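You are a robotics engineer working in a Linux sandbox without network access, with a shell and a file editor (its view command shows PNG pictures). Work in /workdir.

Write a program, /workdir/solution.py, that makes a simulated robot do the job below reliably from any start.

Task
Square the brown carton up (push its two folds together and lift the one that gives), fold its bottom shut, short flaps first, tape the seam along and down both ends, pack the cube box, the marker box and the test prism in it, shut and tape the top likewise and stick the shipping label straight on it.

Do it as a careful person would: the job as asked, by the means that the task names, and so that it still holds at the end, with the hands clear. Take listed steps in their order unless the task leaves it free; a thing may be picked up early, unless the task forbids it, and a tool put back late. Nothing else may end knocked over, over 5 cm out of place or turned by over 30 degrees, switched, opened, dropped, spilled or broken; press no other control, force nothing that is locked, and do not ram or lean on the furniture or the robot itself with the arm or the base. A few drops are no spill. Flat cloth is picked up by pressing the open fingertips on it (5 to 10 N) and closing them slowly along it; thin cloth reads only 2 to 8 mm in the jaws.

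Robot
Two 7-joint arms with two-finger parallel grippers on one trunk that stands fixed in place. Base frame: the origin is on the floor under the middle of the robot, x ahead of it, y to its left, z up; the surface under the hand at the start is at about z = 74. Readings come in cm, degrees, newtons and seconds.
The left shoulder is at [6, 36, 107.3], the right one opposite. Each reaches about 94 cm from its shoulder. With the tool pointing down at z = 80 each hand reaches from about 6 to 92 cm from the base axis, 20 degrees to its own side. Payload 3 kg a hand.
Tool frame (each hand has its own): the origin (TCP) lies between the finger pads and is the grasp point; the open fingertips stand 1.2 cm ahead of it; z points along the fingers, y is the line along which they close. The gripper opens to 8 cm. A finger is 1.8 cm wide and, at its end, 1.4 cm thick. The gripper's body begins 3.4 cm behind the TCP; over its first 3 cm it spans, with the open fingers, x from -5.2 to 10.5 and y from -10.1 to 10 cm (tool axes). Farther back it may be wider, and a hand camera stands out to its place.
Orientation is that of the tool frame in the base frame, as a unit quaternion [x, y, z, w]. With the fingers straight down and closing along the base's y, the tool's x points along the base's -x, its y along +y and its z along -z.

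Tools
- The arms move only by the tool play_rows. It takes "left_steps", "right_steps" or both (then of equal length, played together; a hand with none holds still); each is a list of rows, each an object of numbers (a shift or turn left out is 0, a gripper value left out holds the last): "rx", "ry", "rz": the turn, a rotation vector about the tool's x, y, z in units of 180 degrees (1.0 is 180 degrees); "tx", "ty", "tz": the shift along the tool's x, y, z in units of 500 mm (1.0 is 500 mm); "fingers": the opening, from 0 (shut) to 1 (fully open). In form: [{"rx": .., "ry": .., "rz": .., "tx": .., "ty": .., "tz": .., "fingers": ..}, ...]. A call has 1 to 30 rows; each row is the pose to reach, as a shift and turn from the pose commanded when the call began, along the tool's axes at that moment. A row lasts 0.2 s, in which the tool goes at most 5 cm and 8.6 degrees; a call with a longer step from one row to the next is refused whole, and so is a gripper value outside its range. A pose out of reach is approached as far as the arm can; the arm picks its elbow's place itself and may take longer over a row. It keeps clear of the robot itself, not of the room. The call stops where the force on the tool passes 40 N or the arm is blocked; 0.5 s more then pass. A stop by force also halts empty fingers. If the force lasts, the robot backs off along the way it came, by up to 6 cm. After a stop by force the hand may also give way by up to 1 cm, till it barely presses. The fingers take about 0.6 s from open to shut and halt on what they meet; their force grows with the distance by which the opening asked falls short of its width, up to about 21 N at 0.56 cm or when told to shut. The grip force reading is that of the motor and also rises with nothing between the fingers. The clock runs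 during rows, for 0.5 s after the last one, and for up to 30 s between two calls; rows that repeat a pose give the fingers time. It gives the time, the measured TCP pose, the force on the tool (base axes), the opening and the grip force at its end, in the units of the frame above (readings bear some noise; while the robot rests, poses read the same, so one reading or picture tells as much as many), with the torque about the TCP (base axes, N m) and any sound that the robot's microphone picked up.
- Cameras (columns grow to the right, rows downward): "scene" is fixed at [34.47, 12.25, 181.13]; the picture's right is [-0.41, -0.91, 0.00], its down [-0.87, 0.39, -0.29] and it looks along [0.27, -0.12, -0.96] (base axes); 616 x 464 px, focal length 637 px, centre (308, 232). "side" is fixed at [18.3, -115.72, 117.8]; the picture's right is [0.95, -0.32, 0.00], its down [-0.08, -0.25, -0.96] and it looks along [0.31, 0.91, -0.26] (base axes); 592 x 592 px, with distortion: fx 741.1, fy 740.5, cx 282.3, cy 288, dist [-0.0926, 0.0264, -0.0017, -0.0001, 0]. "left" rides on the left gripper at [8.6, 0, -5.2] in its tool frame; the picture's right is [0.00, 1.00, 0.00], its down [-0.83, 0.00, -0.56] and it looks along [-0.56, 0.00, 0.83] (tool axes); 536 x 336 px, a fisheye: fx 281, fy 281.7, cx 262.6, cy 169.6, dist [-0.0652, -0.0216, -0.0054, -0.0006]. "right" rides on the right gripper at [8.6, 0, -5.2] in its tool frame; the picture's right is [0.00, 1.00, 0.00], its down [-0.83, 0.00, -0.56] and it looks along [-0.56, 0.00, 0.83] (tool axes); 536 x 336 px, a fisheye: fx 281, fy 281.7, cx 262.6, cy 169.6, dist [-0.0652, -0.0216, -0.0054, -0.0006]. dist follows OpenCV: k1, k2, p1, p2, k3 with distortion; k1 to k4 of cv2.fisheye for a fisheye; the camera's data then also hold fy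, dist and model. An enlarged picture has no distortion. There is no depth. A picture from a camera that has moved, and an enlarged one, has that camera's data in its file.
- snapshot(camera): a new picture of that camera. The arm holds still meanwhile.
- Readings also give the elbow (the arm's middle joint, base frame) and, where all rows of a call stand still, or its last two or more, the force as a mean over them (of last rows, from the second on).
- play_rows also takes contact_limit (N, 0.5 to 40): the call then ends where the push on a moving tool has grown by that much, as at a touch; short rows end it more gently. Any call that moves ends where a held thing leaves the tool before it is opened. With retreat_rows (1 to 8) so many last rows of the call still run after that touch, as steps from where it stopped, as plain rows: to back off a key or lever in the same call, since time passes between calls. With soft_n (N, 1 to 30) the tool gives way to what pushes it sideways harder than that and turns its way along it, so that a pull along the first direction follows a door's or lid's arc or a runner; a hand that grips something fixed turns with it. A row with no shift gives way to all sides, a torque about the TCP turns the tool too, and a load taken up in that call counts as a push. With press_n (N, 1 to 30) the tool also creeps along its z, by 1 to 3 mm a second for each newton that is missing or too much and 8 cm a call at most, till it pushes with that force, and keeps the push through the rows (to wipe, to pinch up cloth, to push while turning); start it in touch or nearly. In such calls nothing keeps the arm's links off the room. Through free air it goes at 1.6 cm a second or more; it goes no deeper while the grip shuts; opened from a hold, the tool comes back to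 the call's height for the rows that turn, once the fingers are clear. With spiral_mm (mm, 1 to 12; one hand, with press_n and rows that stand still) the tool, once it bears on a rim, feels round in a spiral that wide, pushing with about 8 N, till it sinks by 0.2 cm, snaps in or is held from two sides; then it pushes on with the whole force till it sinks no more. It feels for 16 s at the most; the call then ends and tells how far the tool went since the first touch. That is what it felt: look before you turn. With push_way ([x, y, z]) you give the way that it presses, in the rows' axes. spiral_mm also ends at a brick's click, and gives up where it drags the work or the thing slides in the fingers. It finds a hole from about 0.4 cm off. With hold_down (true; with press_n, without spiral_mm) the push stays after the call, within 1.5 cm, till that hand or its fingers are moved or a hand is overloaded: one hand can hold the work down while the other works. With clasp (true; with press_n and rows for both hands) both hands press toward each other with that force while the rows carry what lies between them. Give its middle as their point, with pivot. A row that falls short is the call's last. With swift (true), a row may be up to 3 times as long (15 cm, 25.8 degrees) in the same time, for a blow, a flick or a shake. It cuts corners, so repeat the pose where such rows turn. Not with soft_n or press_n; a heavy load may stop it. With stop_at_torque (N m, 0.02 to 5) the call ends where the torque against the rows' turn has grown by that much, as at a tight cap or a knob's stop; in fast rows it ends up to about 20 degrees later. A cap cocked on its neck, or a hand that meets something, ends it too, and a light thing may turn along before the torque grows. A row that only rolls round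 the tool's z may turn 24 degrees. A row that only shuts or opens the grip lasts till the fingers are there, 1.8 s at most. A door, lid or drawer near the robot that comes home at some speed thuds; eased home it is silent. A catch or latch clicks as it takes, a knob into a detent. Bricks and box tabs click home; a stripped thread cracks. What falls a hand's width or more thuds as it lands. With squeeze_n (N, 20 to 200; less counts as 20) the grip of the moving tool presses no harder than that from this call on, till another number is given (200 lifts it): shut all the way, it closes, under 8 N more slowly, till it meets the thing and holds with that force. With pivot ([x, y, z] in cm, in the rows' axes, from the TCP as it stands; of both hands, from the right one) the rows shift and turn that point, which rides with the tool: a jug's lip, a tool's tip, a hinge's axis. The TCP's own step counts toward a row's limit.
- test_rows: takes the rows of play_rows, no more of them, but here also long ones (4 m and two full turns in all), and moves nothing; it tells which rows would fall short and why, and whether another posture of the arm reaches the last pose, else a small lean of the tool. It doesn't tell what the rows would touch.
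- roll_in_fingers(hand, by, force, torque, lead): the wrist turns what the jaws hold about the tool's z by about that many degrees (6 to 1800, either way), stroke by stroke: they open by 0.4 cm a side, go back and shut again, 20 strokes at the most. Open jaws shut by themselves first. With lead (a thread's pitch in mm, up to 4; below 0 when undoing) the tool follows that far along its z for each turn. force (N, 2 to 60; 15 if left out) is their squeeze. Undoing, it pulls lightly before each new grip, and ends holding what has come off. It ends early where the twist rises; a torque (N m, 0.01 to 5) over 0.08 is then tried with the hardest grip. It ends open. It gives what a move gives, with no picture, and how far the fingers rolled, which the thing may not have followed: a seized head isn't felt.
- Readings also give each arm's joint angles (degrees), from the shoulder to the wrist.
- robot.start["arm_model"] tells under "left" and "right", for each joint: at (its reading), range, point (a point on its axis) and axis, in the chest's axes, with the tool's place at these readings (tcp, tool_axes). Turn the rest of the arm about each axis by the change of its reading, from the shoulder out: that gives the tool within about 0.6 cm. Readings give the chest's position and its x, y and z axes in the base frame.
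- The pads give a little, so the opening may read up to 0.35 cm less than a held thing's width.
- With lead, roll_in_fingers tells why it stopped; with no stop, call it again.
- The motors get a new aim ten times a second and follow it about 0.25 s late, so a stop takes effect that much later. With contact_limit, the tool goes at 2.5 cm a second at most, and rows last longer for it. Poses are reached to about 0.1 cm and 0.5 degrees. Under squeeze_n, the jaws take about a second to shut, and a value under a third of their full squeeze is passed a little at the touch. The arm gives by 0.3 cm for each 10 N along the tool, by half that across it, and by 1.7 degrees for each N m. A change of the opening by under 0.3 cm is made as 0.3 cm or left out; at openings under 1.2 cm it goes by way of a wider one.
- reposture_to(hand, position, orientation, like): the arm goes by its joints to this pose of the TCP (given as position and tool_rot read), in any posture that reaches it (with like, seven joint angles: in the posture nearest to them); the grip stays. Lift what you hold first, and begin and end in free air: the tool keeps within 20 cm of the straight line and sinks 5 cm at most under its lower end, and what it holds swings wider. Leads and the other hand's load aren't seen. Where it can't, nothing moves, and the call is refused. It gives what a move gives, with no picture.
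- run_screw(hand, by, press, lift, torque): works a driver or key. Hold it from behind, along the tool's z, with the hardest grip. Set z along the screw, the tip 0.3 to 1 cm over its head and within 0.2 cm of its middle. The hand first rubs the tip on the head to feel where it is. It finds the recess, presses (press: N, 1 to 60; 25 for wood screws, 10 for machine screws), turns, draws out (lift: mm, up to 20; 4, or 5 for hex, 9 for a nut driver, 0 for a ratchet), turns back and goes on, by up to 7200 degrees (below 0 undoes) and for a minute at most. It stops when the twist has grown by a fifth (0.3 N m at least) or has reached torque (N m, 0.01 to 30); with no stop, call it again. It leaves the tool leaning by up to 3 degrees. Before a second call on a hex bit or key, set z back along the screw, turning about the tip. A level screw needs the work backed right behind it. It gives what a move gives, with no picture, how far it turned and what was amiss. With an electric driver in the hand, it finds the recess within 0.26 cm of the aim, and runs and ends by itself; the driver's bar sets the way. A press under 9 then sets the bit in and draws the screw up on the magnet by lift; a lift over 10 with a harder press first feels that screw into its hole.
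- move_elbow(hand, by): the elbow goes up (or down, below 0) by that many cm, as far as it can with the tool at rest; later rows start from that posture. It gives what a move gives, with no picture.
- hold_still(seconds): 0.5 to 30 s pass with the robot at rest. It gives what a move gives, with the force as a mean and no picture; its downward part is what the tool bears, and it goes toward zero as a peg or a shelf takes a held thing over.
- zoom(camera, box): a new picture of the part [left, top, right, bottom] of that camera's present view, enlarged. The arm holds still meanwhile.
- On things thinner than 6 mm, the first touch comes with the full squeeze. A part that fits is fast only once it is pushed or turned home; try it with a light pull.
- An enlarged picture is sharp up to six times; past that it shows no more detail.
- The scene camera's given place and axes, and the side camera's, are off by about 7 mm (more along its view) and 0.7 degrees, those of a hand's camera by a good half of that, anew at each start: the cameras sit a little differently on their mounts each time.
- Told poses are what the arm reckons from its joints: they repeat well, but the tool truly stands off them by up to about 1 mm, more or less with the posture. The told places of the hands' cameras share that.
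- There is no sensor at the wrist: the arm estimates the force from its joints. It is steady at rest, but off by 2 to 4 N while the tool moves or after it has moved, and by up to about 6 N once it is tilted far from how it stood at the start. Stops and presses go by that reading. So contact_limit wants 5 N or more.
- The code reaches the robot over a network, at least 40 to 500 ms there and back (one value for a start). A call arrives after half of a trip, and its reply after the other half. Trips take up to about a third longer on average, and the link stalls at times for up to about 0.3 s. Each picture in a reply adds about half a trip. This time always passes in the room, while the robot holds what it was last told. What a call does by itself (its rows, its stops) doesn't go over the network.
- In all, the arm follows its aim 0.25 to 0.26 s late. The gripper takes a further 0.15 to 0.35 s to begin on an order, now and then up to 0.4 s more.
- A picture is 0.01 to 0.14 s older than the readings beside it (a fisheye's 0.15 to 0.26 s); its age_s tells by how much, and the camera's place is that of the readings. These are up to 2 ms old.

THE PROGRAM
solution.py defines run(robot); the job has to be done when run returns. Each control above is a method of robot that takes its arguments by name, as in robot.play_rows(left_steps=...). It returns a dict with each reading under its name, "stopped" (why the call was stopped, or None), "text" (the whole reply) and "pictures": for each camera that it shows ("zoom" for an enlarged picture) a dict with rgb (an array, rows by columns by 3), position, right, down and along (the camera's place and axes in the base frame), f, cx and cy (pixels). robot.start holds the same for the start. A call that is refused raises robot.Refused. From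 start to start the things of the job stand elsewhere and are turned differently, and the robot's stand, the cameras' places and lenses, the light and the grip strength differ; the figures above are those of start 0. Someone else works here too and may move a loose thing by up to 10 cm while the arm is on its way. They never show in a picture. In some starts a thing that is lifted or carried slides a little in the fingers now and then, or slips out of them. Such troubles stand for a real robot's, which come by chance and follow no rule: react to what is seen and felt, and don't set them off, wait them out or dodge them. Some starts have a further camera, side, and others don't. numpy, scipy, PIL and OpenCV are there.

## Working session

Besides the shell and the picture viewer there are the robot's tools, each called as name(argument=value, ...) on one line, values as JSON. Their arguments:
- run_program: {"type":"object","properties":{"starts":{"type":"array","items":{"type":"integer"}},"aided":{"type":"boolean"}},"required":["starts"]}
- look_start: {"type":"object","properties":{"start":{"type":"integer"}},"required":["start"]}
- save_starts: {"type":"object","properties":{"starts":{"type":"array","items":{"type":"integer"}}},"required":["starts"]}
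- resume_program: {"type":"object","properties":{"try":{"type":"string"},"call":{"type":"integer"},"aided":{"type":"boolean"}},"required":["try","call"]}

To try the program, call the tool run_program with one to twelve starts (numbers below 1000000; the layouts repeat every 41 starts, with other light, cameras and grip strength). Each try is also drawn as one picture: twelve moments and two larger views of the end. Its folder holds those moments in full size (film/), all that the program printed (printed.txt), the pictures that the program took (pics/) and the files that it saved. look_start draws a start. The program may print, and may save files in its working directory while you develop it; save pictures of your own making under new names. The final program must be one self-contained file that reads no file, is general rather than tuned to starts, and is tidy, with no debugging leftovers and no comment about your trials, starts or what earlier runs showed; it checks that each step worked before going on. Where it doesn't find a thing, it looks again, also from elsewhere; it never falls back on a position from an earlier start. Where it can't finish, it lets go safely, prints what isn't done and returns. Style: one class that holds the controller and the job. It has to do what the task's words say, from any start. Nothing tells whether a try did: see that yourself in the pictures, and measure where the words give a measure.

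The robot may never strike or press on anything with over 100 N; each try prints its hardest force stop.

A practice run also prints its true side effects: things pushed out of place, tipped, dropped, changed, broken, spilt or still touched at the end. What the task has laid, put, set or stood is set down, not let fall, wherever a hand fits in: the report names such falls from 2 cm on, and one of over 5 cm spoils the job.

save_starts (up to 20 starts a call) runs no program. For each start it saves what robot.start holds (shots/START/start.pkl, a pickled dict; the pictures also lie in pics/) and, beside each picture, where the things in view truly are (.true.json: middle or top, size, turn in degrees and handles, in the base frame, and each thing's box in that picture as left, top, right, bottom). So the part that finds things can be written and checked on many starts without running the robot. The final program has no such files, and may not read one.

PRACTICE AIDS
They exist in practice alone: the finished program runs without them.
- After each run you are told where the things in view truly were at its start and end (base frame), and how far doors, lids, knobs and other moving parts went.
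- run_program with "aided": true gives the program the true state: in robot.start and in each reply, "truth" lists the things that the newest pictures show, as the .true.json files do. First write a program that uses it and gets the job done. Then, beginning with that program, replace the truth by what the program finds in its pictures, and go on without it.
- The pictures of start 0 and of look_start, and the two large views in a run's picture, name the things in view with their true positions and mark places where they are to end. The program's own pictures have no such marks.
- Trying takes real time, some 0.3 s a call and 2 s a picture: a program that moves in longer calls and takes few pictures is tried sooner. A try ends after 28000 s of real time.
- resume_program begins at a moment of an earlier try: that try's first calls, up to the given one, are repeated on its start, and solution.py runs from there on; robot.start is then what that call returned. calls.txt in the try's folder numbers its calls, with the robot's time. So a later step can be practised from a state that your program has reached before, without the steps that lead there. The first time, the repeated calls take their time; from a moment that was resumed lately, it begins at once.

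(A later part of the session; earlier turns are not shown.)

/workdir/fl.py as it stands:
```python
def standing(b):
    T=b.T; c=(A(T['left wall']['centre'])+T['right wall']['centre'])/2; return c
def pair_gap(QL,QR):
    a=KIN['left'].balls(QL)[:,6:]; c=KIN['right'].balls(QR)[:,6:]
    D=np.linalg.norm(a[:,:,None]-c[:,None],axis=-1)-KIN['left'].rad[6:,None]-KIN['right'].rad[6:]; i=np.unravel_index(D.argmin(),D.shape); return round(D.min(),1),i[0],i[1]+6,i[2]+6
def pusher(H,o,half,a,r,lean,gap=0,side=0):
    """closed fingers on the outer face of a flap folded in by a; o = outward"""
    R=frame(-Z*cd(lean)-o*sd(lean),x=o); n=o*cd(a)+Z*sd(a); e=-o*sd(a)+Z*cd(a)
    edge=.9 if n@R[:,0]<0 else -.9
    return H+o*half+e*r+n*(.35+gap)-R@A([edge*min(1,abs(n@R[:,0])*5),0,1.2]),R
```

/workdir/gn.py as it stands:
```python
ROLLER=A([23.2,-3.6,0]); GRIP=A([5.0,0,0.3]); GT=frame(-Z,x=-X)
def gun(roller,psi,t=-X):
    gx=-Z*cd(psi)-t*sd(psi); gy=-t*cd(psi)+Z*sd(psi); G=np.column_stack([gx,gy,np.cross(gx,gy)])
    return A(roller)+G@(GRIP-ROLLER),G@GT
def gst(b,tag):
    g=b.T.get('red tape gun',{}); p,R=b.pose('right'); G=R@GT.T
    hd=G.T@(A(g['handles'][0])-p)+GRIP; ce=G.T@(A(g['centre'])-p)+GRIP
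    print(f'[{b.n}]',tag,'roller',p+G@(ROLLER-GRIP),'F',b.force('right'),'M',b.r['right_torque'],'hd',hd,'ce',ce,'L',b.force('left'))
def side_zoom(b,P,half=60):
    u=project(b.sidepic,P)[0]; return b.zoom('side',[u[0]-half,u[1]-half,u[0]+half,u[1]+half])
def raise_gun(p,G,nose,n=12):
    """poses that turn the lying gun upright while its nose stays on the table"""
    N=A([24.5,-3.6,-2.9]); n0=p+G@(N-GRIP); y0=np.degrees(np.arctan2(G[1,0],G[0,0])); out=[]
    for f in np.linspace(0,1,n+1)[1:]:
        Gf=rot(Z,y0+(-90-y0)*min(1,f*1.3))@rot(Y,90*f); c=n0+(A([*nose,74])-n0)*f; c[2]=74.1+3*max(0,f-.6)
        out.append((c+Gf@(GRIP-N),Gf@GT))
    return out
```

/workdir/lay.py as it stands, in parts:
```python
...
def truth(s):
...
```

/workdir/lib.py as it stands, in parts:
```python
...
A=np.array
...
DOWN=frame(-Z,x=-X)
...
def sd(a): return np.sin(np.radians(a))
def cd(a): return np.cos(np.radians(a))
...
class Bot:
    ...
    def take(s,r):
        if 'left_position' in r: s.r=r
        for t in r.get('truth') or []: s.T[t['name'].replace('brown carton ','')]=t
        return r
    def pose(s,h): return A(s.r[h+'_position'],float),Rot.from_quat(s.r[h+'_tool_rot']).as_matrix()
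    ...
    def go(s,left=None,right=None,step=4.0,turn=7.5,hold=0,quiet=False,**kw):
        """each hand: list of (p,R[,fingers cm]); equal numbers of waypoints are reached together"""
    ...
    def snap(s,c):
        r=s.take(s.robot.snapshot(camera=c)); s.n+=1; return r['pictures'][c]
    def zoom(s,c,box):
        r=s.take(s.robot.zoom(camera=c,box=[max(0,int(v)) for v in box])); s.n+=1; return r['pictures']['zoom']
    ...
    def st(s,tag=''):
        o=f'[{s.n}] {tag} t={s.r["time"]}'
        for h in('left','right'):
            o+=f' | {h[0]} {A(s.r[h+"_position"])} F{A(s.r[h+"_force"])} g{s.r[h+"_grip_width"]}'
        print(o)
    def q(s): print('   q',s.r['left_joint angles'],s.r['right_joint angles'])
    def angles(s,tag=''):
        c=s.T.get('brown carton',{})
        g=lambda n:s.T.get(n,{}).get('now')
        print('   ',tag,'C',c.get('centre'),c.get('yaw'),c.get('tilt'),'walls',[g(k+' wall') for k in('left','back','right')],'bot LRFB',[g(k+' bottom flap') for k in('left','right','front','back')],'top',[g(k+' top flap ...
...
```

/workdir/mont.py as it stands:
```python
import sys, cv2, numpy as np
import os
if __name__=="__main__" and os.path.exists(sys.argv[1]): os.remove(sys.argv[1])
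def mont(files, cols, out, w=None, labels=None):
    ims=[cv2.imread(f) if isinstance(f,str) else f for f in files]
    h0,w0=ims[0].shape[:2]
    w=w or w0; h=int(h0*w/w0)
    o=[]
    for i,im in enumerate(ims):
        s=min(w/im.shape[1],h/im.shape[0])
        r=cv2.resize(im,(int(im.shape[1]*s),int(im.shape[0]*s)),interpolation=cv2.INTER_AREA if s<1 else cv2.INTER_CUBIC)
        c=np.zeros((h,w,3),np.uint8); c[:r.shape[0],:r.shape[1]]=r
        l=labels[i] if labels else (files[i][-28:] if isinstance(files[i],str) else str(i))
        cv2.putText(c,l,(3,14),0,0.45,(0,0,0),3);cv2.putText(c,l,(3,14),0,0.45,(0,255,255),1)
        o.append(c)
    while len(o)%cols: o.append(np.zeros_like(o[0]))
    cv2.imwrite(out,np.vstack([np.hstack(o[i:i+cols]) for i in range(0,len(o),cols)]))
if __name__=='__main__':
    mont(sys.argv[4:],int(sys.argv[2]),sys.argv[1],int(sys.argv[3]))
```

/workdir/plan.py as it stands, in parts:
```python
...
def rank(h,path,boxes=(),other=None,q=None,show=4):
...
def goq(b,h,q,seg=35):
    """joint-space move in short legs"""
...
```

View /workdir/v/a.png

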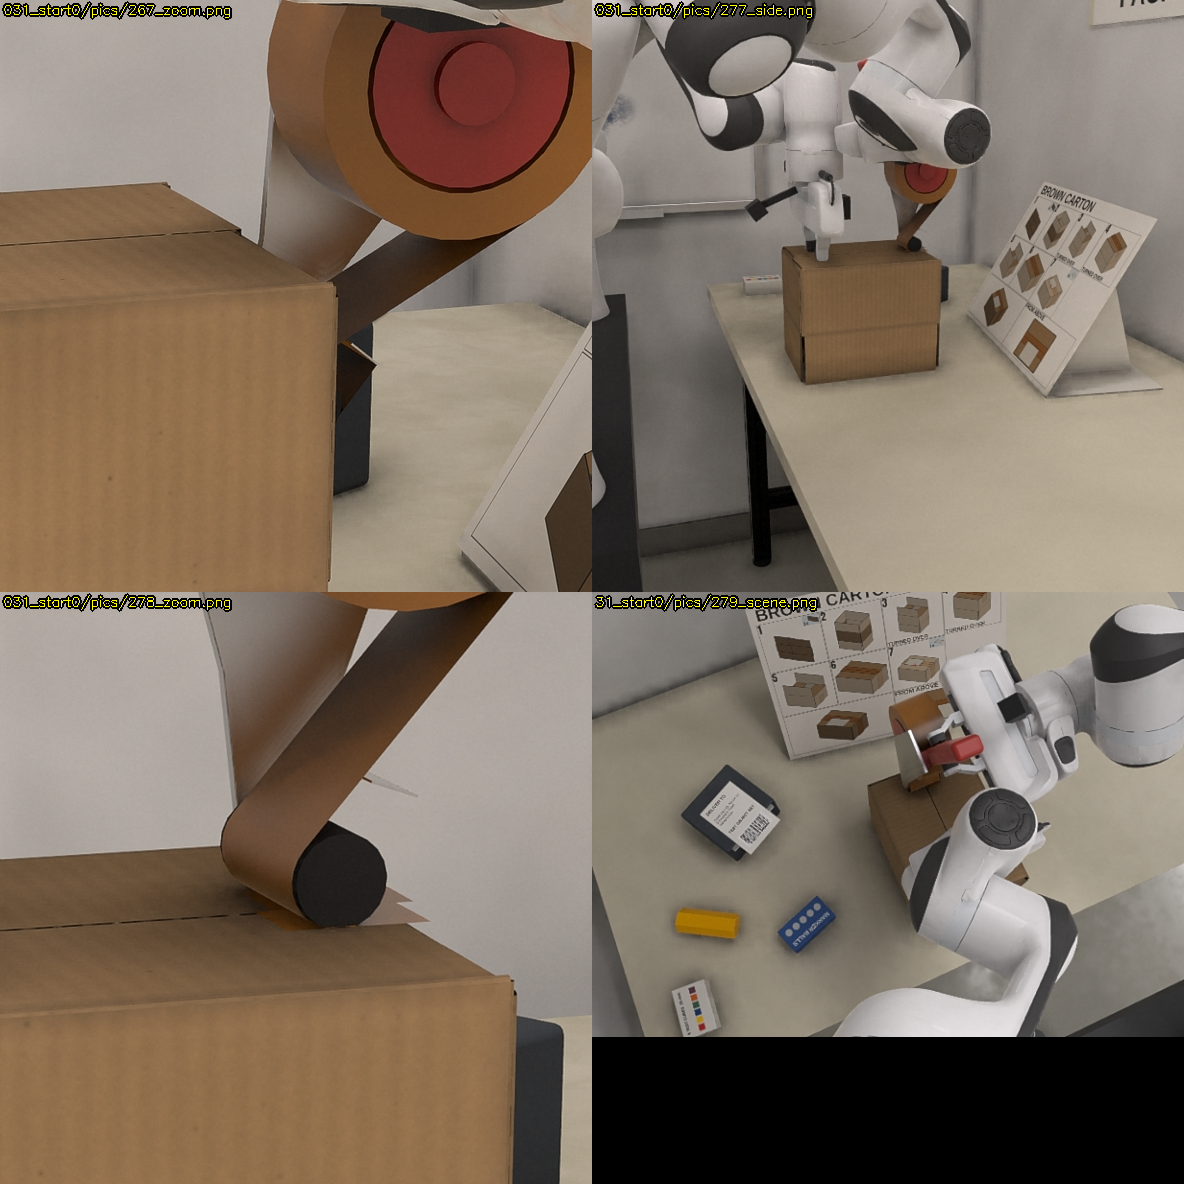

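```bash
cd /workdir
cat > e18.py <<'EOF'
def run(robot):
    b=Bot(robot); b.sidepic=b.snap('side'); c=A([53.3,-5.05]); top=92.55; xe=64.7; xn=41.95; r=1.15
    def at(x,z,psi): return gun([x,c[1],z],psi)
    b.go(right=[at(xe+r-.5,87.05,0),at(xe+r-.5,top,0)],step=.5,hold=1); gst(b,'up')
    b.go(right=[at(xe+(r-.5)*cd(a),top+(r-.35)*sd(a),-a/13) for a in(20,40,60,90)],step=.4,hold=2); b.snap('side'); gst(b,'edge')
    b.go(right=at(58,top+r-.35,-7),step=.6,hold=2); b.snap('side'); gst(b,58); side_zoom(b,[xe-3,c[1],top],45)
    p,R=b.pose('left'); b.go(left=(p+Z*3,R),step=.5,hold=2); b.snap('side'); b.angles('left up'); gst(b,58)
    H=A([c[0],c[1],92.2]); w=pusher(H,Y,8,90,2.3,40,0)
    b.go(left=(p+A([-3,14,8]),R,0))
    Q=rank('left',[(w[0]+A([0,8,8]),w[1]),w],show=1,other=A(b.r['right_joint angles'])); goq(b,'left',Q[0])
    b.go(left=[(w[0]+Z,w[1]),(w[0]-Z*.3,w[1])],step=1.5,hold=3); b.st('B')
    b.go(right=at(50,top+r-.35,-7),step=.6,hold=2); b.snap('side'); gst(b,50)
    b.go(right=at(xn+.5,top+r-.35,-7),step=.6,hold=2); b.snap('side'); gst(b,'near edge'); b.angles(); b.q()
    b.go(right=[at(xn-(r-.3)*sd(a),top+(r-.3)*cd(a),-7+a*67/90) for a in range(10,91,10)],step=.6,turn=4,hold=2); b.snap('side'); gst(b,'round'); b.q()
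    b.go(right=at(xn-r+.4,top-5.5,60),step=.5,hold=2); b.snap('side'); gst(b,'down'); b.q(); b.angles(); side_zoom(b,[xn,c[1],top-2],45)
EOF
./mk plan.py fl.py gn.py e18.py
```

```text
(no output)
```

resume_program(try="030_start0", call=216, aided=true)

```text
start 0: the program ran to its end; ended at 572 s after 24 calls; force stops 0; side effects: parcel front bottom is still touched; parcel gun is still touched; parcel back bottom is still touched; picture: runs/032_start0/film.png
truly, at the start (base frame, cm): brown carton middle [59.2, -11.2, 74.2], turned -86.0 degrees; cube box middle [45.8, 42.3, 75.5], turned -3.0 degrees; brown carton inside top [54.8, -11.6, 82.3], turned -86.0 degrees; marker box middle [51.3, 20.2, 75.7], turned 110.0 degrees; test prism middle [58.3, 35.9, 75.8], turned 150.0 degrees; shipping label middle [71.8, 23.9, 81.5], turned -61.0 degrees; brown carton left bottom flap middle [50.3, -8.9, 74.8], turned to 0.0 degrees (shut 90.0, open 0.0); brown carton front bottom flap middle [50.1, -11.9, 74.2], turned to 0.0 degrees (shut 90.0, open 0.0); brown carton left wall middle [59.0, -8.2, 74.8], turned to 2.0 degrees (shut 90.0, open 0.0); brown carton back bottom flap middle [51.3, -27.9, 75.1], turned to 0.0 degrees (shut 90.0, open 0.0); brown carton back wall middle [60.4, -27.2, 75.1], turned to 178.0 degrees (shut 90.0, open 0.0); brown carton right bottom flap middle [51.9, -30.8, 74.5], turned to -0.0 degrees (shut 90.0, open 0.0); brown carton right wall middle [60.7, -30.2, 74.5], turned to 2.0 degrees (shut 90.0, open 0.0); brown carton left top flap middle [67.7, -7.6, 74.8], turned to 0.0 degrees (shut 90.0, open 0.0); brown carton front top flap middle [68.3, -10.5, 74.2], turned to 0.0 degrees (shut 90.0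, open 0.0); brown carton back top flap middle [69.5, -26.5, 75.1], turned to 0.0 degrees (shut 90.0, open 0.0)
truly, at the end (base frame, cm): brown carton middle [48.5, 11.5, 87.1], turned 142.0 degrees; cube box middle [45.8, 42.3, 75.5], turned -3.0 degrees; brown carton inside top [43.4, 5.1, 91.6], turned 142.0 degrees; marker box middle [51.3, 20.5, 75.7], turned 110.0 degrees; test prism middle [58.3, 35.9, 75.8], turned 150.0 degrees; shipping label middle [71.8, 23.9, 81.5], turned -61.0 degrees; brown carton left bottom flap middle [48.9, 1.0, 91.8], turned to 89.8 degrees (shut 90.0, open 0.0); brown carton left wall middle [52.0, -1.6, 87.1], turned to 87.6 degrees (shut 90.0, open 0.0); red tape gun middle [32.7, -6.5, 98.3], turned -17.0 degrees; brown carton front bottom flap middle [46.0, 8.3, 92.2], turned to 90.1 degrees (shut 90.0, open 0.0); brown carton back bottom flap middle [39.9, 1.6, 94.7], turned to 53.2 degrees (shut 90.0, open 0.0); brown carton left top flap middle [52.0, -1.6, 78.4], turned to -0.0 degrees (shut 90.0, open 0.0); brown carton back wall middle [37.9, -0.9, 87.1], turned to 92.4 degrees (shut 90.0, open 0.0); brown carton right bottom flap middle [37.5, 9.6, 91.8], turned to 90.5 degrees (shut 90.0, open 0.0); brown carton front top flap middle [48.5, 11.5, 78.0], turned to -0.0 degrees (shut 90.0, open 0.0); brown carton back top flap middle [37.9, -0.9, 78.0], turned to 0.6 degrees (shut 90.0, open 0.0)
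truly, parts that move: brown carton left bottom flap turns from 90 (shut) to 0 (open) degrees: 0 at the start, 0 to 90 on the way, 89.8 at the end; brown carton front bottom flap turns from 90 (shut) to 0 (open) degrees: 0 at the start, 0 to 90.3 on the way, 90.1 at the end; brown carton left wall turns from 90 (shut) to 0 (open) degrees: 2 at the start, 2 to 88.2 on the way, 87.6 at the end; brown carton back bottom flap turns from 90 (shut) to 0 (open) degrees: 0 at the start, 0 to 90.3 on the way, 53.2 at the end; brown carton back wall turns from 90 (shut) to 0 (open) degrees: 178 at the start, 91.8 to 178 on the way, 92.4 at the end; brown carton right bottom flap turns from 90 (shut) to 0 (open) degrees: -0 at the start, -0 to 90.8 on the way, 90.5 at the end; brown carton right wall turns from 90 (shut) to 0 (open) degrees: 2 at the start, 2 to 88.2 on the way, 87.8 at the end; brown carton left top flap turns from 90 (shut) to 0 (open) degrees: 0 at the start, 0 to 0 on the way, -0 at the end
[2] up roller [65.16 -5.07 92.61] F [ 7.   3.5 -1.8] M [-0.33, -0.23, 0.45] hd [ 0.17 -0.29 -0.  ] ce [ 9.45  1.81 -0.17] L [-1.2  1.2 15.8]
   ! 3 None ['heard: rip']
[4] edge roller [64.59 -4.96 93.51] F [7.  3.1 4.8] M [-0.42, -0.27, -0.01] hd [ 0.2  -0.3  -0.01] ce [ 9.51  1.81 -0.16] L [-1.   1.5 15.6]
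   ! 5 None ['heard: rip']
[6] 58 roller [58.37 -5.07 93.35] F [10.5  3.5 -1.9] M [-0.34, -0.86, 0.19] hd [ 0.82 -1.84 -0.05] ce [ 8.8   3.28 -0.14] L [-1.9  1.7 16.1]
   ! 8 None ['heard: rip']
    left up C [49.4, 3.5, 87.1] -178.0 90 walls [88.1, 91.9, 88.1] bot LRFB [89.1, 90.6, 68.6, 67.2] top [None, -0.0, 0.7, 1.0]
[9] 58 roller [57.87 -5.   93.4 ] F [ 6.8  3.  -1.9] M [-0.44, -0.04, 0.4] hd [ 0.87 -0.99 -0.09] ce [ 9.66  2.7  -0.15] L [-0.2  0.8  2.3]
left sc 11.8 marg 42 gap 8.4 err 0.00 sp 4 [  21   -1    1  132   56   46 -107] [  26   13    6  127   66   35 -112]
   goq left 2 gap 8.4 lowest 101.0
   at [25.9, -0.6, -3.6, 132.3, 55.2, 46.3, -106.7] [  21.   -1.    1.  132.   56.   46. -107.] 544.1
[13] B t=547.3 | l [53.28  0.69 93.91] F[-1.2  0.2  4.9] g0.0 | r [ 63.75  -5.43 111.  ] F[ 2.7  2.7 -2.3] g2.2
[15] 50 roller [50.03 -5.22 93.57] F [ 8.8  2.2 -2. ] M [-0.57, -0.43, 0.43] hd [ 1.37 -0.92 -0.24] ce [10.19  2.7   0.13] L [-3.6  1.6  5.9]
[17] near edge roller [42.08 -5.09 93.82] F [ 3.8  3.8 -1.3] M [-0.25, 0.14, 0.25] hd [ 2.   -0.06 -1.14] ce [11.05  1.64  1.39] L [-1.1  1.   5.5]
     C [48.5, 11.5, 87.2] 142.0 90 walls [87.6, 92.4, 87.8] bot LRFB [89.7, 90.5, 89.9, 52.9] top [-0.0, -0.0, 0.1, 0.5]
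   q [25.0, 13.4, 7.3, 126.9, 65.3, 35.3, -112.3] [-75.4, 49.5, 102.0, 142.1, 74.8, 36.0, 52.7]
[21] round roller [40.74 -5.07 93.04] F [ 3.7  2.9 -0.3] M [-0.44, 0.53, 0.2] hd [ 1.84 -0.18 -1.12] ce [10.84  1.52  1.44] L [-0.9  1.4  6.6]
   q [25.0, 13.4, 7.4, 126.9, 65.5, 35.1, -112.4] [-89.4, 62.3, 118.7, 172.4, 105.1, 24.9, -43.5]
[23] down roller [40.69 -5.13 87.55] F [ 5.   2.8 -1.2] M [-0.34, 0.55, 0.49] hd [ 1.79 -0.22 -1.11] ce [10.8   1.48  1.33] L [-1.2  1.3  5.8]
   q [24.9, 13.4, 7.4, 126.9, 65.5, 35.1, -112.4] [-83.5, 54.4, 104.5, 171.7, 103.8, 33.4, -53.7]
     C [48.5, 11.5, 87.1] 142.0 90 walls [87.6, 92.4, 87.8] bot LRFB [89.8, 90.5, 90.1, 53.2] top [-0.0, -0.0, -0.0, 0.6]
```

```bash
cd /workdir && ls runs/032_start0/pics/*.png | xargs -n1 basename | tr '\n' ' '; python - <<'EOF'
import glob,cv2
from mont import mont
f=sorted(glob.glob('/workdir/runs/032_start0/pics/*.png'))[2:8]
ims=[cv2.imread(x) if 'zoom' in x else cv2.imread(x)[110:400,140:430] for x in f]
mont(ims,3,'/workdir/v/a.png',450,[x[-12:] for x in f])
EOF
```

```text
268_zoom.png 269_side.png 272_side.png 274_side.png 275_zoom.png 277_side.png 284_side.png 286_side.png 290_side.png 292_side.png 293_zoom.png 
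```

View /workdir/v/a.png

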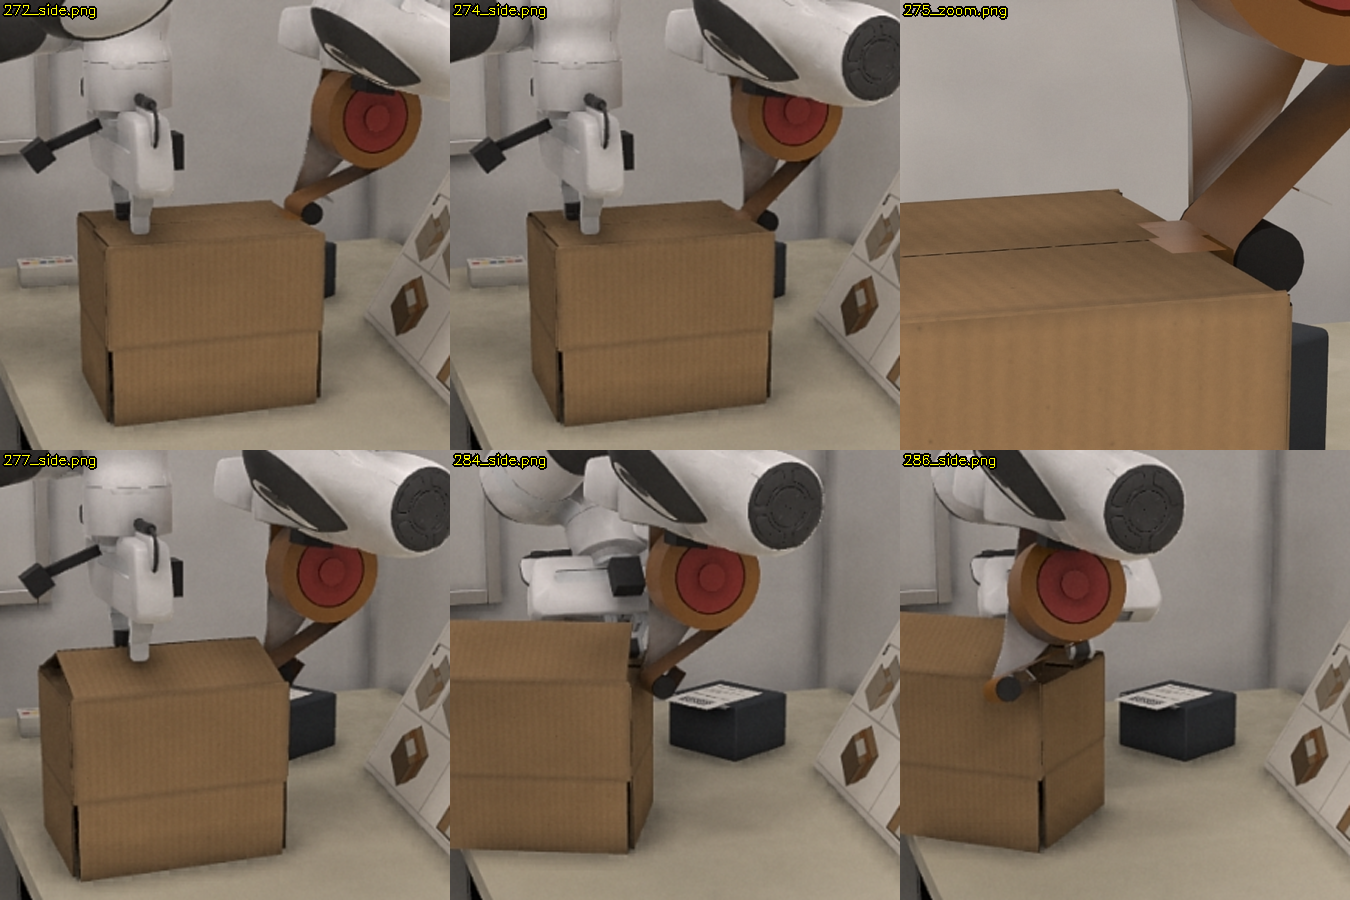

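```bash
cd /workdir
cat > e19.py <<'EOF'
def run(robot):
    b=Bot(robot); b.sidepic=b.snap('side'); c=A([53.3,-5.05]); top=92.55; xe=64.7; xn=41.95; r=1.15
    def at(x,z,psi): return gun([x,c[1],z],psi)
    b.go(right=[at(xe+r-.4,87.05,0),at(xe+r-.4,top+r+.3,0)],step=.5,hold=1); b.snap('side'); gst(b,'up')
    b.go(right=at(xe-1.5,top+r+.3,-3),step=.4,hold=2); b.snap('side'); gst(b,'over'); side_zoom(b,[xe-2,c[1],top],35)
    b.go(right=at(xe-2,top+r-.3,-5),step=.3,hold=2); b.snap('side'); gst(b,'down')
    for x in(60,57,54):
        b.go(right=at(x,top+r-.3,-5),step=.5,hold=2); b.snap('side'); gst(b,x)
    side_zoom(b,[xe-6,c[1],top],50)
EOF
./mk plan.py fl.py gn.py e19.py
```

```text
(no output)
```

resume_program(try="030_start0", call=216, aided=true)

```text
start 0: the program ran to its end; ended at 542 s after 15 calls; force stops 0; side effects: parcel back bottom is still touched; parcel front bottom is still touched; parcel gun is still touched; picture: runs/033_start0/film.png
truly, at the start (base frame, cm): brown carton middle [59.2, -11.2, 74.2], turned -86.0 degrees; cube box middle [45.8, 42.3, 75.5], turned -3.0 degrees; brown carton inside top [54.8, -11.6, 82.3], turned -86.0 degrees; marker box middle [51.3, 20.2, 75.7], turned 110.0 degrees; test prism middle [58.3, 35.9, 75.8], turned 150.0 degrees; shipping label middle [71.8, 23.9, 81.5], turned -61.0 degrees; brown carton left bottom flap middle [50.3, -8.9, 74.8], turned to 0.0 degrees (shut 90.0, open 0.0); brown carton front bottom flap middle [50.1, -11.9, 74.2], turned to 0.0 degrees (shut 90.0, open 0.0); brown carton left wall middle [59.0, -8.2, 74.8], turned to 2.0 degrees (shut 90.0, open 0.0); brown carton back bottom flap middle [51.3, -27.9, 75.1], turned to 0.0 degrees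 (shut 90.0, open 0.0); brown carton back wall middle [60.4, -27.2, 75.1], turned to 178.0 degrees (shut 90.0, open 0.0); brown carton right bottom flap middle [51.9, -30.8, 74.5], turned to -0.0 degrees (shut 90.0, open 0.0); brown carton right wall middle [60.7, -30.2, 74.5], turned to 2.0 degrees (shut 90.0, open 0.0); brown carton left top flap middle [67.7, -7.6, 74.8], turned to 0.0 degrees (shut 90.0, open 0.0); brown carton front top flap middle [68.3, -10.5, 74.2], turned to 0.0 degrees (shut 90.0, open 0.0); brown carton back top flap middle [69.5, -26.5, 75.1], turned to 0.0 degrees (shut 90.0, open 0.0)
truly, at the end (base frame, cm): brown carton middle [53.7, 3.1, 87.1], turned 179.0 degrees; cube box middle [45.8, 42.3, 75.5], turned -3.0 degrees; brown carton inside top [53.6, -5.0, 91.6], turned 179.0 degrees; marker box middle [51.3, 20.5, 75.7], turned 110.0 degrees; test prism middle [58.3, 35.9, 75.8], turned 150.0 degrees; shipping label middle [71.8, 23.9, 81.5], turned -61.0 degrees; brown carton right bottom flap middle [46.2, -5.0, 91.8], turned to 90.8 degrees (shut 90.0, open 0.0); red tape gun middle [60.2, -4.9, 106.9], turned 175.0 degrees; brown carton right wall middle [42.2, -4.9, 87.1], turned to 88.2 degrees (shut 90.0, open 0.0); brown carton back bottom flap middle [53.0, -9.2, 92.2], turned to 90.3 degrees (shut 90.0, open 0.0); brown carton front bottom flap middle [53.6, -0.9, 92.2], turned to 90.3 degrees (shut 90.0, open 0.0); brown carton back wall middle [53.0, -13.2, 87.1], turned to 91.8 degrees (shut 90.0, open 0.0); brown carton left bottom flap middle [60.5, -5.1, 91.8], turned to 90.4 degrees (shut 90.0, open 0.0); brown carton right top flap middle [42.2, -4.8, 78.4], turned to -0.0 degrees (shut 90.0, open 0.0); brown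 carton back top flap middle [53.0, -13.2, 78.0], turned to 1.0 degrees (shut 90.0, open 0.0); brown carton front top flap middle [53.7, 3.1, 78.0], turned to 0.8 degrees (shut 90.0, open 0.0)
truly, parts that move: brown carton left bottom flap turns from 90 (shut) to 0 (open) degrees: 0 at the start, 0 to 90.4 on the way, 90.4 at the end; brown carton front bottom flap turns from 90 (shut) to 0 (open) degrees: 0 at the start, 0 to 90.3 on the way, 90.3 at the end; brown carton left wall turns from 90 (shut) to 0 (open) degrees: 2 at the start, 2 to 88.2 on the way, 88.2 at the end; brown carton back bottom flap turns from 90 (shut) to 0 (open) degrees: 0 at the start, 0 to 90.3 on the way, 90.3 at the end; brown carton back wall turns from 90 (shut) to 0 (open) degrees: 178 at the start, 91.8 to 178 on the way, 91.8 at the end; brown carton right bottom flap turns from 90 (shut) to 0 (open) degrees: -0 at the start, -0 to 90.8 on the way, 90.8 at the end; brown carton right wall turns from 90 (shut) to 0 (open) degrees: 2 at the start, 2 to 88.2 on the way, 88.2 at the end; brown carton left top flap turns from 90 (shut) to 0 (open) degrees: 0 at the start, 0 to 0 on the way, 0 at the end
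[3] up roller [65.   -5.   94.05] F [ 4.2  4.  -2. ] M [-0.4, 0.13, 0.4] hd [ 0.17 -0.11  0.01] ce [ 9.54  1.6  -0.15] L [-1.1  1.2 15.6]
[5] over roller [62.74 -5.11 94.12] F [4.2 4.1 0.3] M [-0.41, 0.21, 0.3] hd [ 0.28 -0.07  0.04] ce [ 9.58  1.64 -0.18] L [-1.   1.5 15.8]
   ! 7 None ['heard: rip']
[8] down roller [62.07 -5.05 94.  ] F [ 5.5  3.2 14.1] M [-0.61, 0.64, 0.5] hd [ 0.21 -0.    0.01] ce [ 9.58  1.63 -0.17] L [-0.5  0.9 15.2]
   ! 9 None ['heard: rip']
[10] 60 roller [59.35 -5.02 93.97] F [ 5.5  2.8 11.8] M [-0.57, 0.63, 0.33] hd [ 0.26 -0.04 -0.08] ce [ 9.64  1.52 -0.15] L [-0.2  1.3 15.2]
   ! 11 None ['heard: rip']
[12] 57 roller [56.43 -5.01 93.98] F [ 7.3  4.2 10.7] M [-0.45, 0.59, 0.59] hd [0.27 0.   0.01] ce [ 9.65  1.56 -0.15] L [-0.3  0.8 15.2]
   ! 13 None ['heard: rip']
[14] 54 roller [53.43 -5.03 93.99] F [5.5 3.2 7.1] M [-0.32, 0.42, 0.33] hd [ 0.21 -0.01  0.04] ce [ 9.58  1.6  -0.14] L [-0.7  1.3 15.4]
```

```bash
cd /workdir && tail -1 runs/033_start0/calls.txt; python mont.py v/a.png 2 592 $(ls runs/033_start0/pics/*zoom.png | tail -2)
sed -i 's/^ROLLER=A(\[23.2,-3.6,0\])/ROLLER=A([23.4,-3.45,0])/' gn.py
cat > e20.py <<'EOF'
def run(robot):
    b=Bot(robot); b.sidepic=b.snap('side'); c=A([53.3,-5.05]); top=92.55; xe=64.7; xn=41.95; r=1.3
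    def at(x,z,psi): return gun([x,c[1],z],psi)
    b.go(right=at(53.5,top+r-.35,3),step=.5,hold=2); gst(b,'s')
    p,R=b.pose('left'); b.go(left=(p+Z*3,R),step=.5,hold=2); b.snap('side'); b.angles('left up'); gst(b,58)
    H=A([c[0]+2,c[1],92.2]); w=pusher(H,Y,8,90,2.3,40,0)
    b.go(left=(p+A([-3,14,8]),R,0))
    Q=rank('left',[(w[0]+A([0,8,8]),w[1]),w],show=1,other=A(b.r['right_joint angles'])); goq(b,'left',Q[0])
    b.go(left=[(w[0]+Z,w[1]),(w[0]-Z*.45,w[1])],step=1.5,hold=3); b.st('B')
    b.go(right=at(xn+.8,top+r-.35,5),step=.6,hold=2); b.snap('side'); gst(b,'near edge'); b.angles(); b.q()
    b.go(right=[at(xn,top+r,5),at(xn-r-.2,top+r,30),at(xn-r-.2,top,60)],step=1,turn=4,hold=2); b.snap('side'); gst(b,'round'); b.q()
    b.go(right=at(xn-r+.3,top-.6,60),step=.3,hold=2); b.snap('side'); gst(b,'press')
    b.go(right=at(xn-r+.3,top-5.5,60),step=.5,hold=2); b.snap('side'); gst(b,'down'); b.q(); b.angles(); side_zoom(b,[xn,c[1],top-2],45)
EOF
./mk plan.py fl.py gn.py e20.py
```

```text
231 541.5 s zoom
```

resume_program(try="033_start0", call=231, aided=true)

```text
start 0: the program ran to its end; ended at 572 s after 18 calls; force stops 0; side effects: parcel front bottom is still touched; parcel gun is still touched; picture: runs/034_start0/film.png
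truly, at the start (base frame, cm): brown carton middle [59.2, -11.2, 74.2], turned -86.0 degrees; cube box middle [45.8, 42.3, 75.5], turned -3.0 degrees; brown carton inside top [54.8, -11.6, 82.3], turned -86.0 degrees; marker box middle [51.3, 20.2, 75.7], turned 110.0 degrees; test prism middle [58.3, 35.9, 75.8], turned 150.0 degrees; shipping label middle [71.8, 23.9, 81.5], turned -61.0 degrees; brown carton left bottom flap middle [50.3, -8.9, 74.8], turned to 0.0 degrees (shut 90.0, open 0.0); brown carton front bottom flap middle [50.1, -11.9, 74.2], turned to 0.0 degrees (shut 90.0, open 0.0); brown carton left wall middle [59.0, -8.2, 74.8], turned to 2.0 degrees (shut 90.0, open 0.0); brown carton back bottom flap middle [51.3, -27.9, 75.1], turned to 0.0 degrees (shut 90.0, open 0.0); brown carton back wall middle [60.4, -27.2, 75.1], turned to 178.0 degrees (shut 90.0, open 0.0); brown carton right bottom flap middle [51.9, -30.8, 74.5], turned to -0.0 degrees (shut 90.0, open 0.0); brown carton right wall middle [60.7, -30.2, 74.5], turned to 2.0 degrees (shut 90.0, open 0.0); brown carton left top flap middle [67.7, -7.6, 74.8], turned to 0.0 degrees (shut 90.0, open 0.0); brown carton front top flap middle [68.3, -10.5, 74.2], turned to 0.0 degrees (shut 90.0, open 0.0); brown carton back top flap middle [69.5, -26.5, 75.1], turned to 0.0 degrees (shut 90.0, open 0.0)
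truly, at the end (base frame, cm): brown carton middle [53.8, 3.2, 87.1], turned 179.0 degrees; cube box middle [45.8, 42.3, 75.5], turned -3.0 degrees; brown carton inside top [53.7, -5.0, 91.6], turned 179.0 degrees; marker box middle [51.3, 20.5, 75.7], turned 110.0 degrees; test prism middle [58.3, 35.9, 75.8], turned 150.0 degrees; shipping label middle [71.8, 23.9, 81.5], turned -61.0 degrees; brown carton front bottom flap middle [53.8, -0.9, 92.2], turned to 90.3 degrees (shut 90.0, open 0.0); red tape gun middle [32.3, -5.2, 100.5], turned 1.0 degrees; brown carton left bottom flap middle [60.6, -5.0, 91.8], turned to 90.0 degrees (shut 90.0, open 0.0); brown carton back bottom flap middle [53.2, -9.1, 92.2], turned to 90.2 degrees (shut 90.0, open 0.0); brown carton right bottom flap middle [46.4, -5.0, 91.8], turned to 90.8 degrees (shut 90.0, open 0.0); brown carton left wall middle [64.7, -5.1, 87.1], turned to 88.2 degrees (shut 90.0, open 0.0); brown carton back wall middle [53.1, -13.2, 87.1], turned to 91.8 degrees (shut 90.0, open 0.0); brown carton right wall middle [42.3, -4.9, 87.1], turned to 88.2 degrees (shut 90.0, open 0.0); brown carton front top flap middle [53.8, 3.1, 78.0], turned to 1.1 degrees (shut 90.0, open 0.0); brown carton left top flap middle [64.7, -5.1, 78.4], turned to -0.0 degrees (shut 90.0, open 0.0)
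truly, parts that move: brown carton left bottom flap turns from 90 (shut) to 0 (open) degrees: 0 at the start, 0 to 90.4 on the way, 90 at the end; brown carton front bottom flap turns from 90 (shut) to 0 (open) degrees: 0 at the start, 0 to 90.3 on the way, 90.3 at the end; brown carton left wall turns from 90 (shut) to 0 (open) degrees: 2 at the start, 2 to 88.2 on the way, 88.2 at the end; brown carton back bottom flap turns from 90 (shut) to 0 (open) degrees: 0 at the start, 0 to 90.3 on the way, 90.2 at the end; brown carton back wall turns from 90 (shut) to 0 (open) degrees: 178 at the start, 91.8 to 178 on the way, 91.8 at the end; brown carton right bottom flap turns from 90 (shut) to 0 (open) degrees: -0 at the start, -0 to 90.8 on the way, 90.8 at the end; brown carton right wall turns from 90 (shut) to 0 (open) degrees: 2 at the start, 2 to 88.2 on the way, 88.2 at the end; brown carton left top flap turns from 90 (shut) to 0 (open) degrees: 0 at the start, 0 to 0 on the way, -0 at the end
[ 0.26  0.04 -0.05] ce [ 9.58  1.47 -0.12] L [-0.2  1.  15. ]
   ! 3 None ['left hand out of reach, approached as far as the arm can: row 2 (row 2: the arm would meet the other arm; short by 0.5 cm and 0.0 degrees)']
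   ! off left 2.98 0.2 [33.1, 14.8, 12.7, 121.0, -4.8, 44.4, 48.6]
    left up C [53.7, 3.2, 87.1] 179.0 90 walls [None, 91.8, 88.2] bot LRFB [90.4, 90.8, 90.3, 90.3] top [None, -0.0, 1.3, 0.5]
[4] 58 roller [53.58 -4.89 93.73] F [ 4.4  2.9 11.1] M [-0.4, 0.48, 0.22] hd [ 0.25  0.02 -0.04] ce [ 9.57  1.55 -0.07] L [1.5 0.  5.9]
   ! off left 3.16 0.3 [26.7, -8.2, 9.2, 142.0, 1.9, 45.9, 34.6]
left sc 11.8 marg 45 gap 8.0 err 0.00 sp 4 [   1    2   21  129   54   47 -106] [   7   17   25  124   58   32 -108]
   goq left 2 gap 8.0 lowest 99.0
   at [14.2, 2.2, 7.3, 128.9, 54.2, 46.8, -106.6] [   1.    2.   21.  129.   54.   47. -106.] 551.5
[8] B t=554.6 | l [55.27  0.66 93.92] F[-2.3  1.4  8.7] g0.0 | r [ 58.23  -5.37 111.83] F[ 4.8  3.9 10.2] g2.24
   ! 9 None ['heard: rip']
   ! off right 2.42 6.6 [-78.4, 50.2, 106.5, 144.1, 75.3, 34.3, 47.7]
[10] near edge roller [42.96 -5.15 94.44] F [ 5.6  2.9 -2. ] M [-0.4, 0.16, 0.41] hd [ 0.24 -0.15 -0.04] ce [ 9.6   1.61 -0.03] L [-2.4  1.9  9. ]
     C [53.7, 3.1, 87.1] 179.0 90 walls [88.2, 91.8, 88.2] bot LRFB [90.0, 90.8, 90.3, 90.3] top [-0.0, -0.0, 0.9, 0.5]
   q [18.9, 15.9, 12.6, 123.8, 61.9, 34.7, -110.6] [-78.4, 50.2, 106.5, 144.1, 75.3, 34.3, 47.7]
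   ! off right 3.2 6.5 [-89.7, 64.0, 121.8, 171.0, 102.9, 22.6, -32.9]
   ! off right 3.14 6.4 [-89.9, 64.0, 122.0, 171.1, 103.2, 22.4, -33.1]
[13] round roller [40.63 -5.19 93.73] F [ 4.1  4.5 -0.6] M [-0.47, 0.45, 0.21] hd [ 0.08 -0.17  0.07] ce [ 9.42  1.49 -0.  ] L [-2.   1.9  8.9]
   q [18.9, 15.9, 12.6, 123.8, 61.9, 34.6, -110.6] [-89.9, 64.0, 122.0, 171.1, 103.2, 22.4, -33.1]
   ! off right 3.08 6.4 [-89.2, 62.9, 120.0, 170.6, 102.4, 23.4, -34.0]
[15] press roller [41.09 -5.14 93.09] F [ 3.5  3.3 -0.2] M [-0.55, 0.49, 0.31] hd [ 0.09 -0.11  0.02] ce [ 9.43  1.55 -0.05] L [-1.8  1.6  8.9]
   ! 16 None ['heard: snap, rip']
   ! off right 2.88 6.4 [-85.3, 57.5, 108.7, 171.0, 102.8, 29.6, -44.1]
[17] down roller [40.6  -5.17 88.21] F [ 5.1  4.2 -0.9] M [-0.48, 0.39, 0.52] hd [ 0.01 -0.19  0.09] ce [9.43 1.52 0.02] L [0.1 1.6 8. ]
   q [18.9, 16.0, 12.6, 123.7, 62.0, 34.6, -110.6] [-85.3, 57.5, 108.7, 171.0, 102.8, 29.6, -44.1]
     C [53.8, 3.2, 87.1] 179.0 90 walls [88.2, 91.8, 88.2] bot LRFB [90.0, 90.8, 90.3, 90.2] top [-0.0, -0.0, 1.1, 0.5]
```

```bash
cd /workdir && head -5 runs/034_start0/printed.txt | cut -c1-250; python - <<'EOF'
import glob,cv2
from mont import mont
f=sorted(glob.glob('/workdir/runs/033_start0/pics/*zoom.png'))[-2:]+sorted(glob.glob('/workdir/runs/034_start0/pics/*.png'))[-5:]
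f=f[:2]+f[-4:]
ims=[cv2.imread(x) if 'zoom' in x else cv2.imread(x)[110:400,70:360] for x in f]
mont(ims,3,'/workdir/v/a.png',450,[x[-12:] for x in f])
EOF
```

```text
   ! 2 None ['right hand out of reach, approached as far as the arm can: row 3 (row 3: the arm would meet the other arm; short by 0.5 cm and 1.0 degrees)']
   ! off right 2.27 6.8 [-60.9, 47.8, 87.9, 124.7, 66.1, 41.6, 56.0]
[2] s roller [53.56 -5.   93.74] F [ 5.6  2.3 10.9] M [-0.53, 0.45, 0.35] hd [ 0.26  0.04 -0.05] ce [ 9.58  1.47 -0.12] L [-0.2  1.  15. ]
   ! 3 None ['left hand out of reach, approached as far as the arm can: row 2 (row 2: the arm would meet the other arm; short by 0.5 cm and 0.0 degrees)']
   ! off left 2.98 0.2 [33.1, 14.8, 12.7, 121.0, -4.8, 44.4, 48.6]
```

View /workdir/v/a.png

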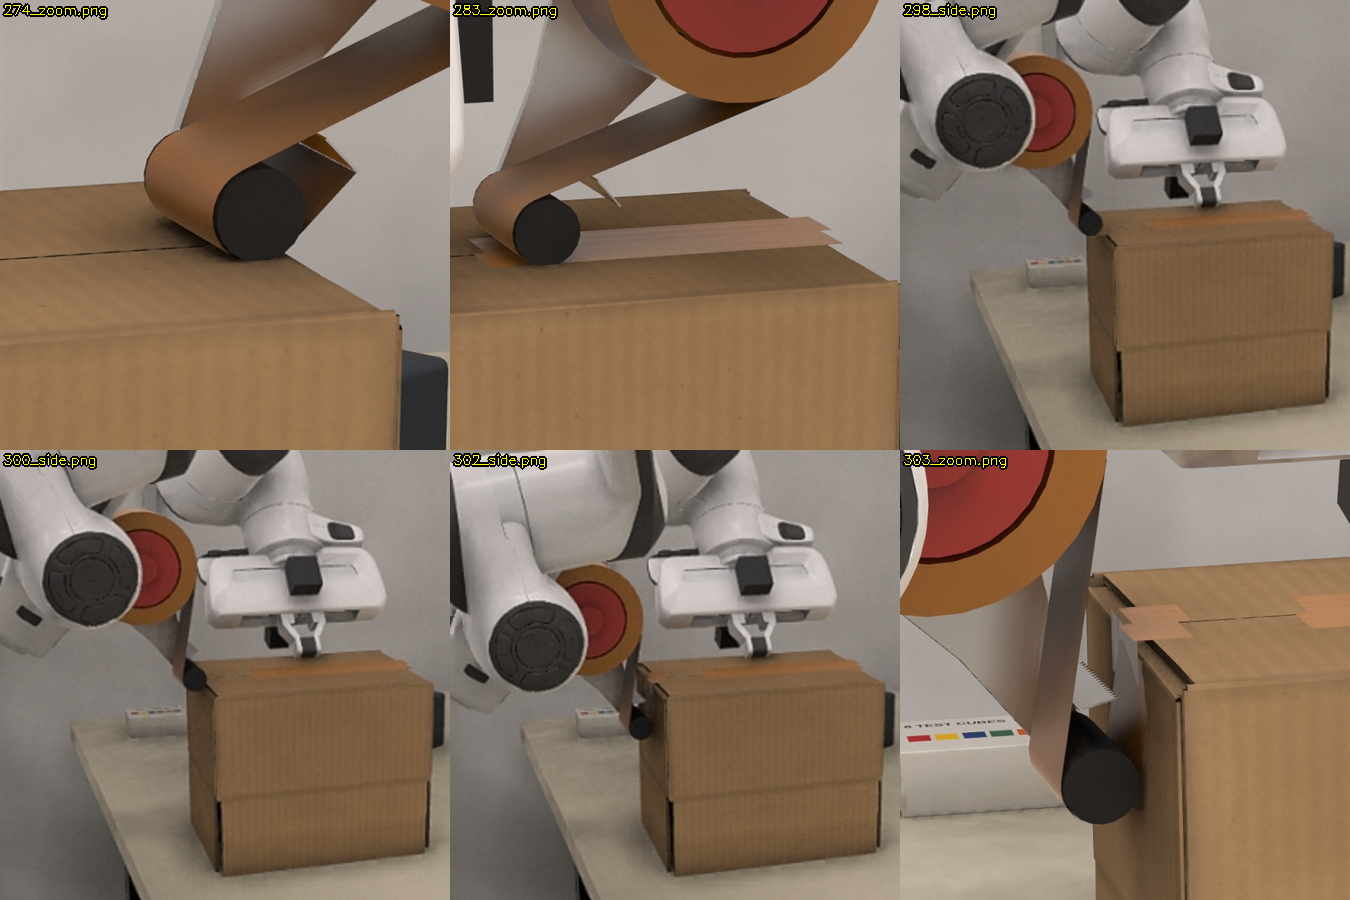

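```bash
cd /workdir
python - <<'EOF'
from lay import *
for s in range(40):
    T=truth(s); names=[n for n in T if 'flap' not in n and 'wall' not in n and n not in('brown carton','cube box','inside','marker box','test prism','shipping label')]
    print(s,[(n[:8],T[n].get('centre'),T[n].get('size'),T[n].get('yaw')) for n in names if 'gun' not in n], 'C',np.round(T['brown carton']['centre'][:2]),round(T['brown carton']['yaw']))
EOF
```

```text
0 [] C [ 59. -11.] -86
1 [] C [ 64. -10.] -77
2 [('label fe', [60.6, 20.0, 77.7], [12.0, 11.8, 7.5], -90.0)] C [50. -9.] -108
3 [] C [64. -3.] -103
4 [('label fe', [75.0, 23.9, 77.7], [12.0, 11.8, 7.5], -97.0)] C [ 57. -10.] -95
5 [('label fe', [67.8, 10.9, 77.7], [12.0, 11.8, 7.5], -70.0)] C [ 58. -17.] -106
6 [('label fe', [81.3, 25.2, 77.7], [12.0, 11.8, 7.5], -127.0)] C [62. -8.] -78
7 [('label fe', [87.1, 22.4, 77.7], [12.0, 11.8, 7.5], -109.0)] C [ 72. -16.] -69
8 [] C [66. -2.] -79
9 [('label fe', [72.7, 17.6, 77.7], [12.0, 11.8, 7.5], -126.0)] C [59. -6.] -72
10 [] C [66. -8.] -106
11 [('label fe', [65.7, 27.4, 77.7], [12.0, 11.8, 7.5], -89.0), ('leaflet', [86.2, -11.7, 87.3], [42.0, 19.3, 26.5], -97.0)] C [ 62. -13.] -105
12 [] C [68.  3.] -90
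13 [] C [66. -8.] -89
14 [] C [63. -6.] -97
15 [('label fe', [70.6, 20.0, 77.7], [12.0, 11.8, 7.5], -90.0)] C [58. -8.] -90
16 [] C [63. -3.] -100
17 [] C [73. -4.] -95
18 [('label fe', [70.6, 20.0, 77.7], [12.0, 11.8, 7.5], -90.0)] C [60. -7.] -84
19 [] C [63.  2.] -91
20 [] C [58. -2.] -90
21 [] C [58.  3.] -90
22 [] C [68. -7.] -76
23 [('label fe', [78.4, 14.5, 77.7], [12.0, 11.8, 7.5], -118.0)] C [56. -9.] -4
24 [('label fe', [70.6, 20.0, 77.7], [12.0, 11.8, 7.5], -90.0)] C [52. -7.] -90
25 [] C [69. -5.] -93
26 [] C [54. -5.] -71
27 [] C [68. -6.] -67
28 [('label fe', [73.7, 22.8, 77.7], [12.0, 11.8, 7.5], -74.0)] C [ 49. -14.] -57
29 [] C [62. -7.] -90
30 [] C [73. -9.] -142
31 [('label fe', [75.6, 30.0, 77.7], [12.0, 11.8, 7.5], -90.0)] C [68.  3.] -130
32 [] C [ 66. -12.] -83
33 [] C [57. -8.] -109
34 [('label fe', [64.9, 15.5, 77.7], [12.0, 11.8, 7.5], -114.0)] C [50. -4.] -89
35 [] C [64.  2.] -94
36 [] C [69.  3.] -81
37 [('label fe', [75.6, 27.2, 77.7], [12.0, 11.8, 7.5], -103.0)] C [54. -1.] -16
38 [] C [60.  2.] -83
39 [('leaflet', [88.3, -24.6, 87.3], [42.0, 19.3, 26.5], -102.0), ('label fe', [64.8, 15.3, 77.7], [12.0, 11.8, 7.5], -65.0)] C [51. -7.] -37
```

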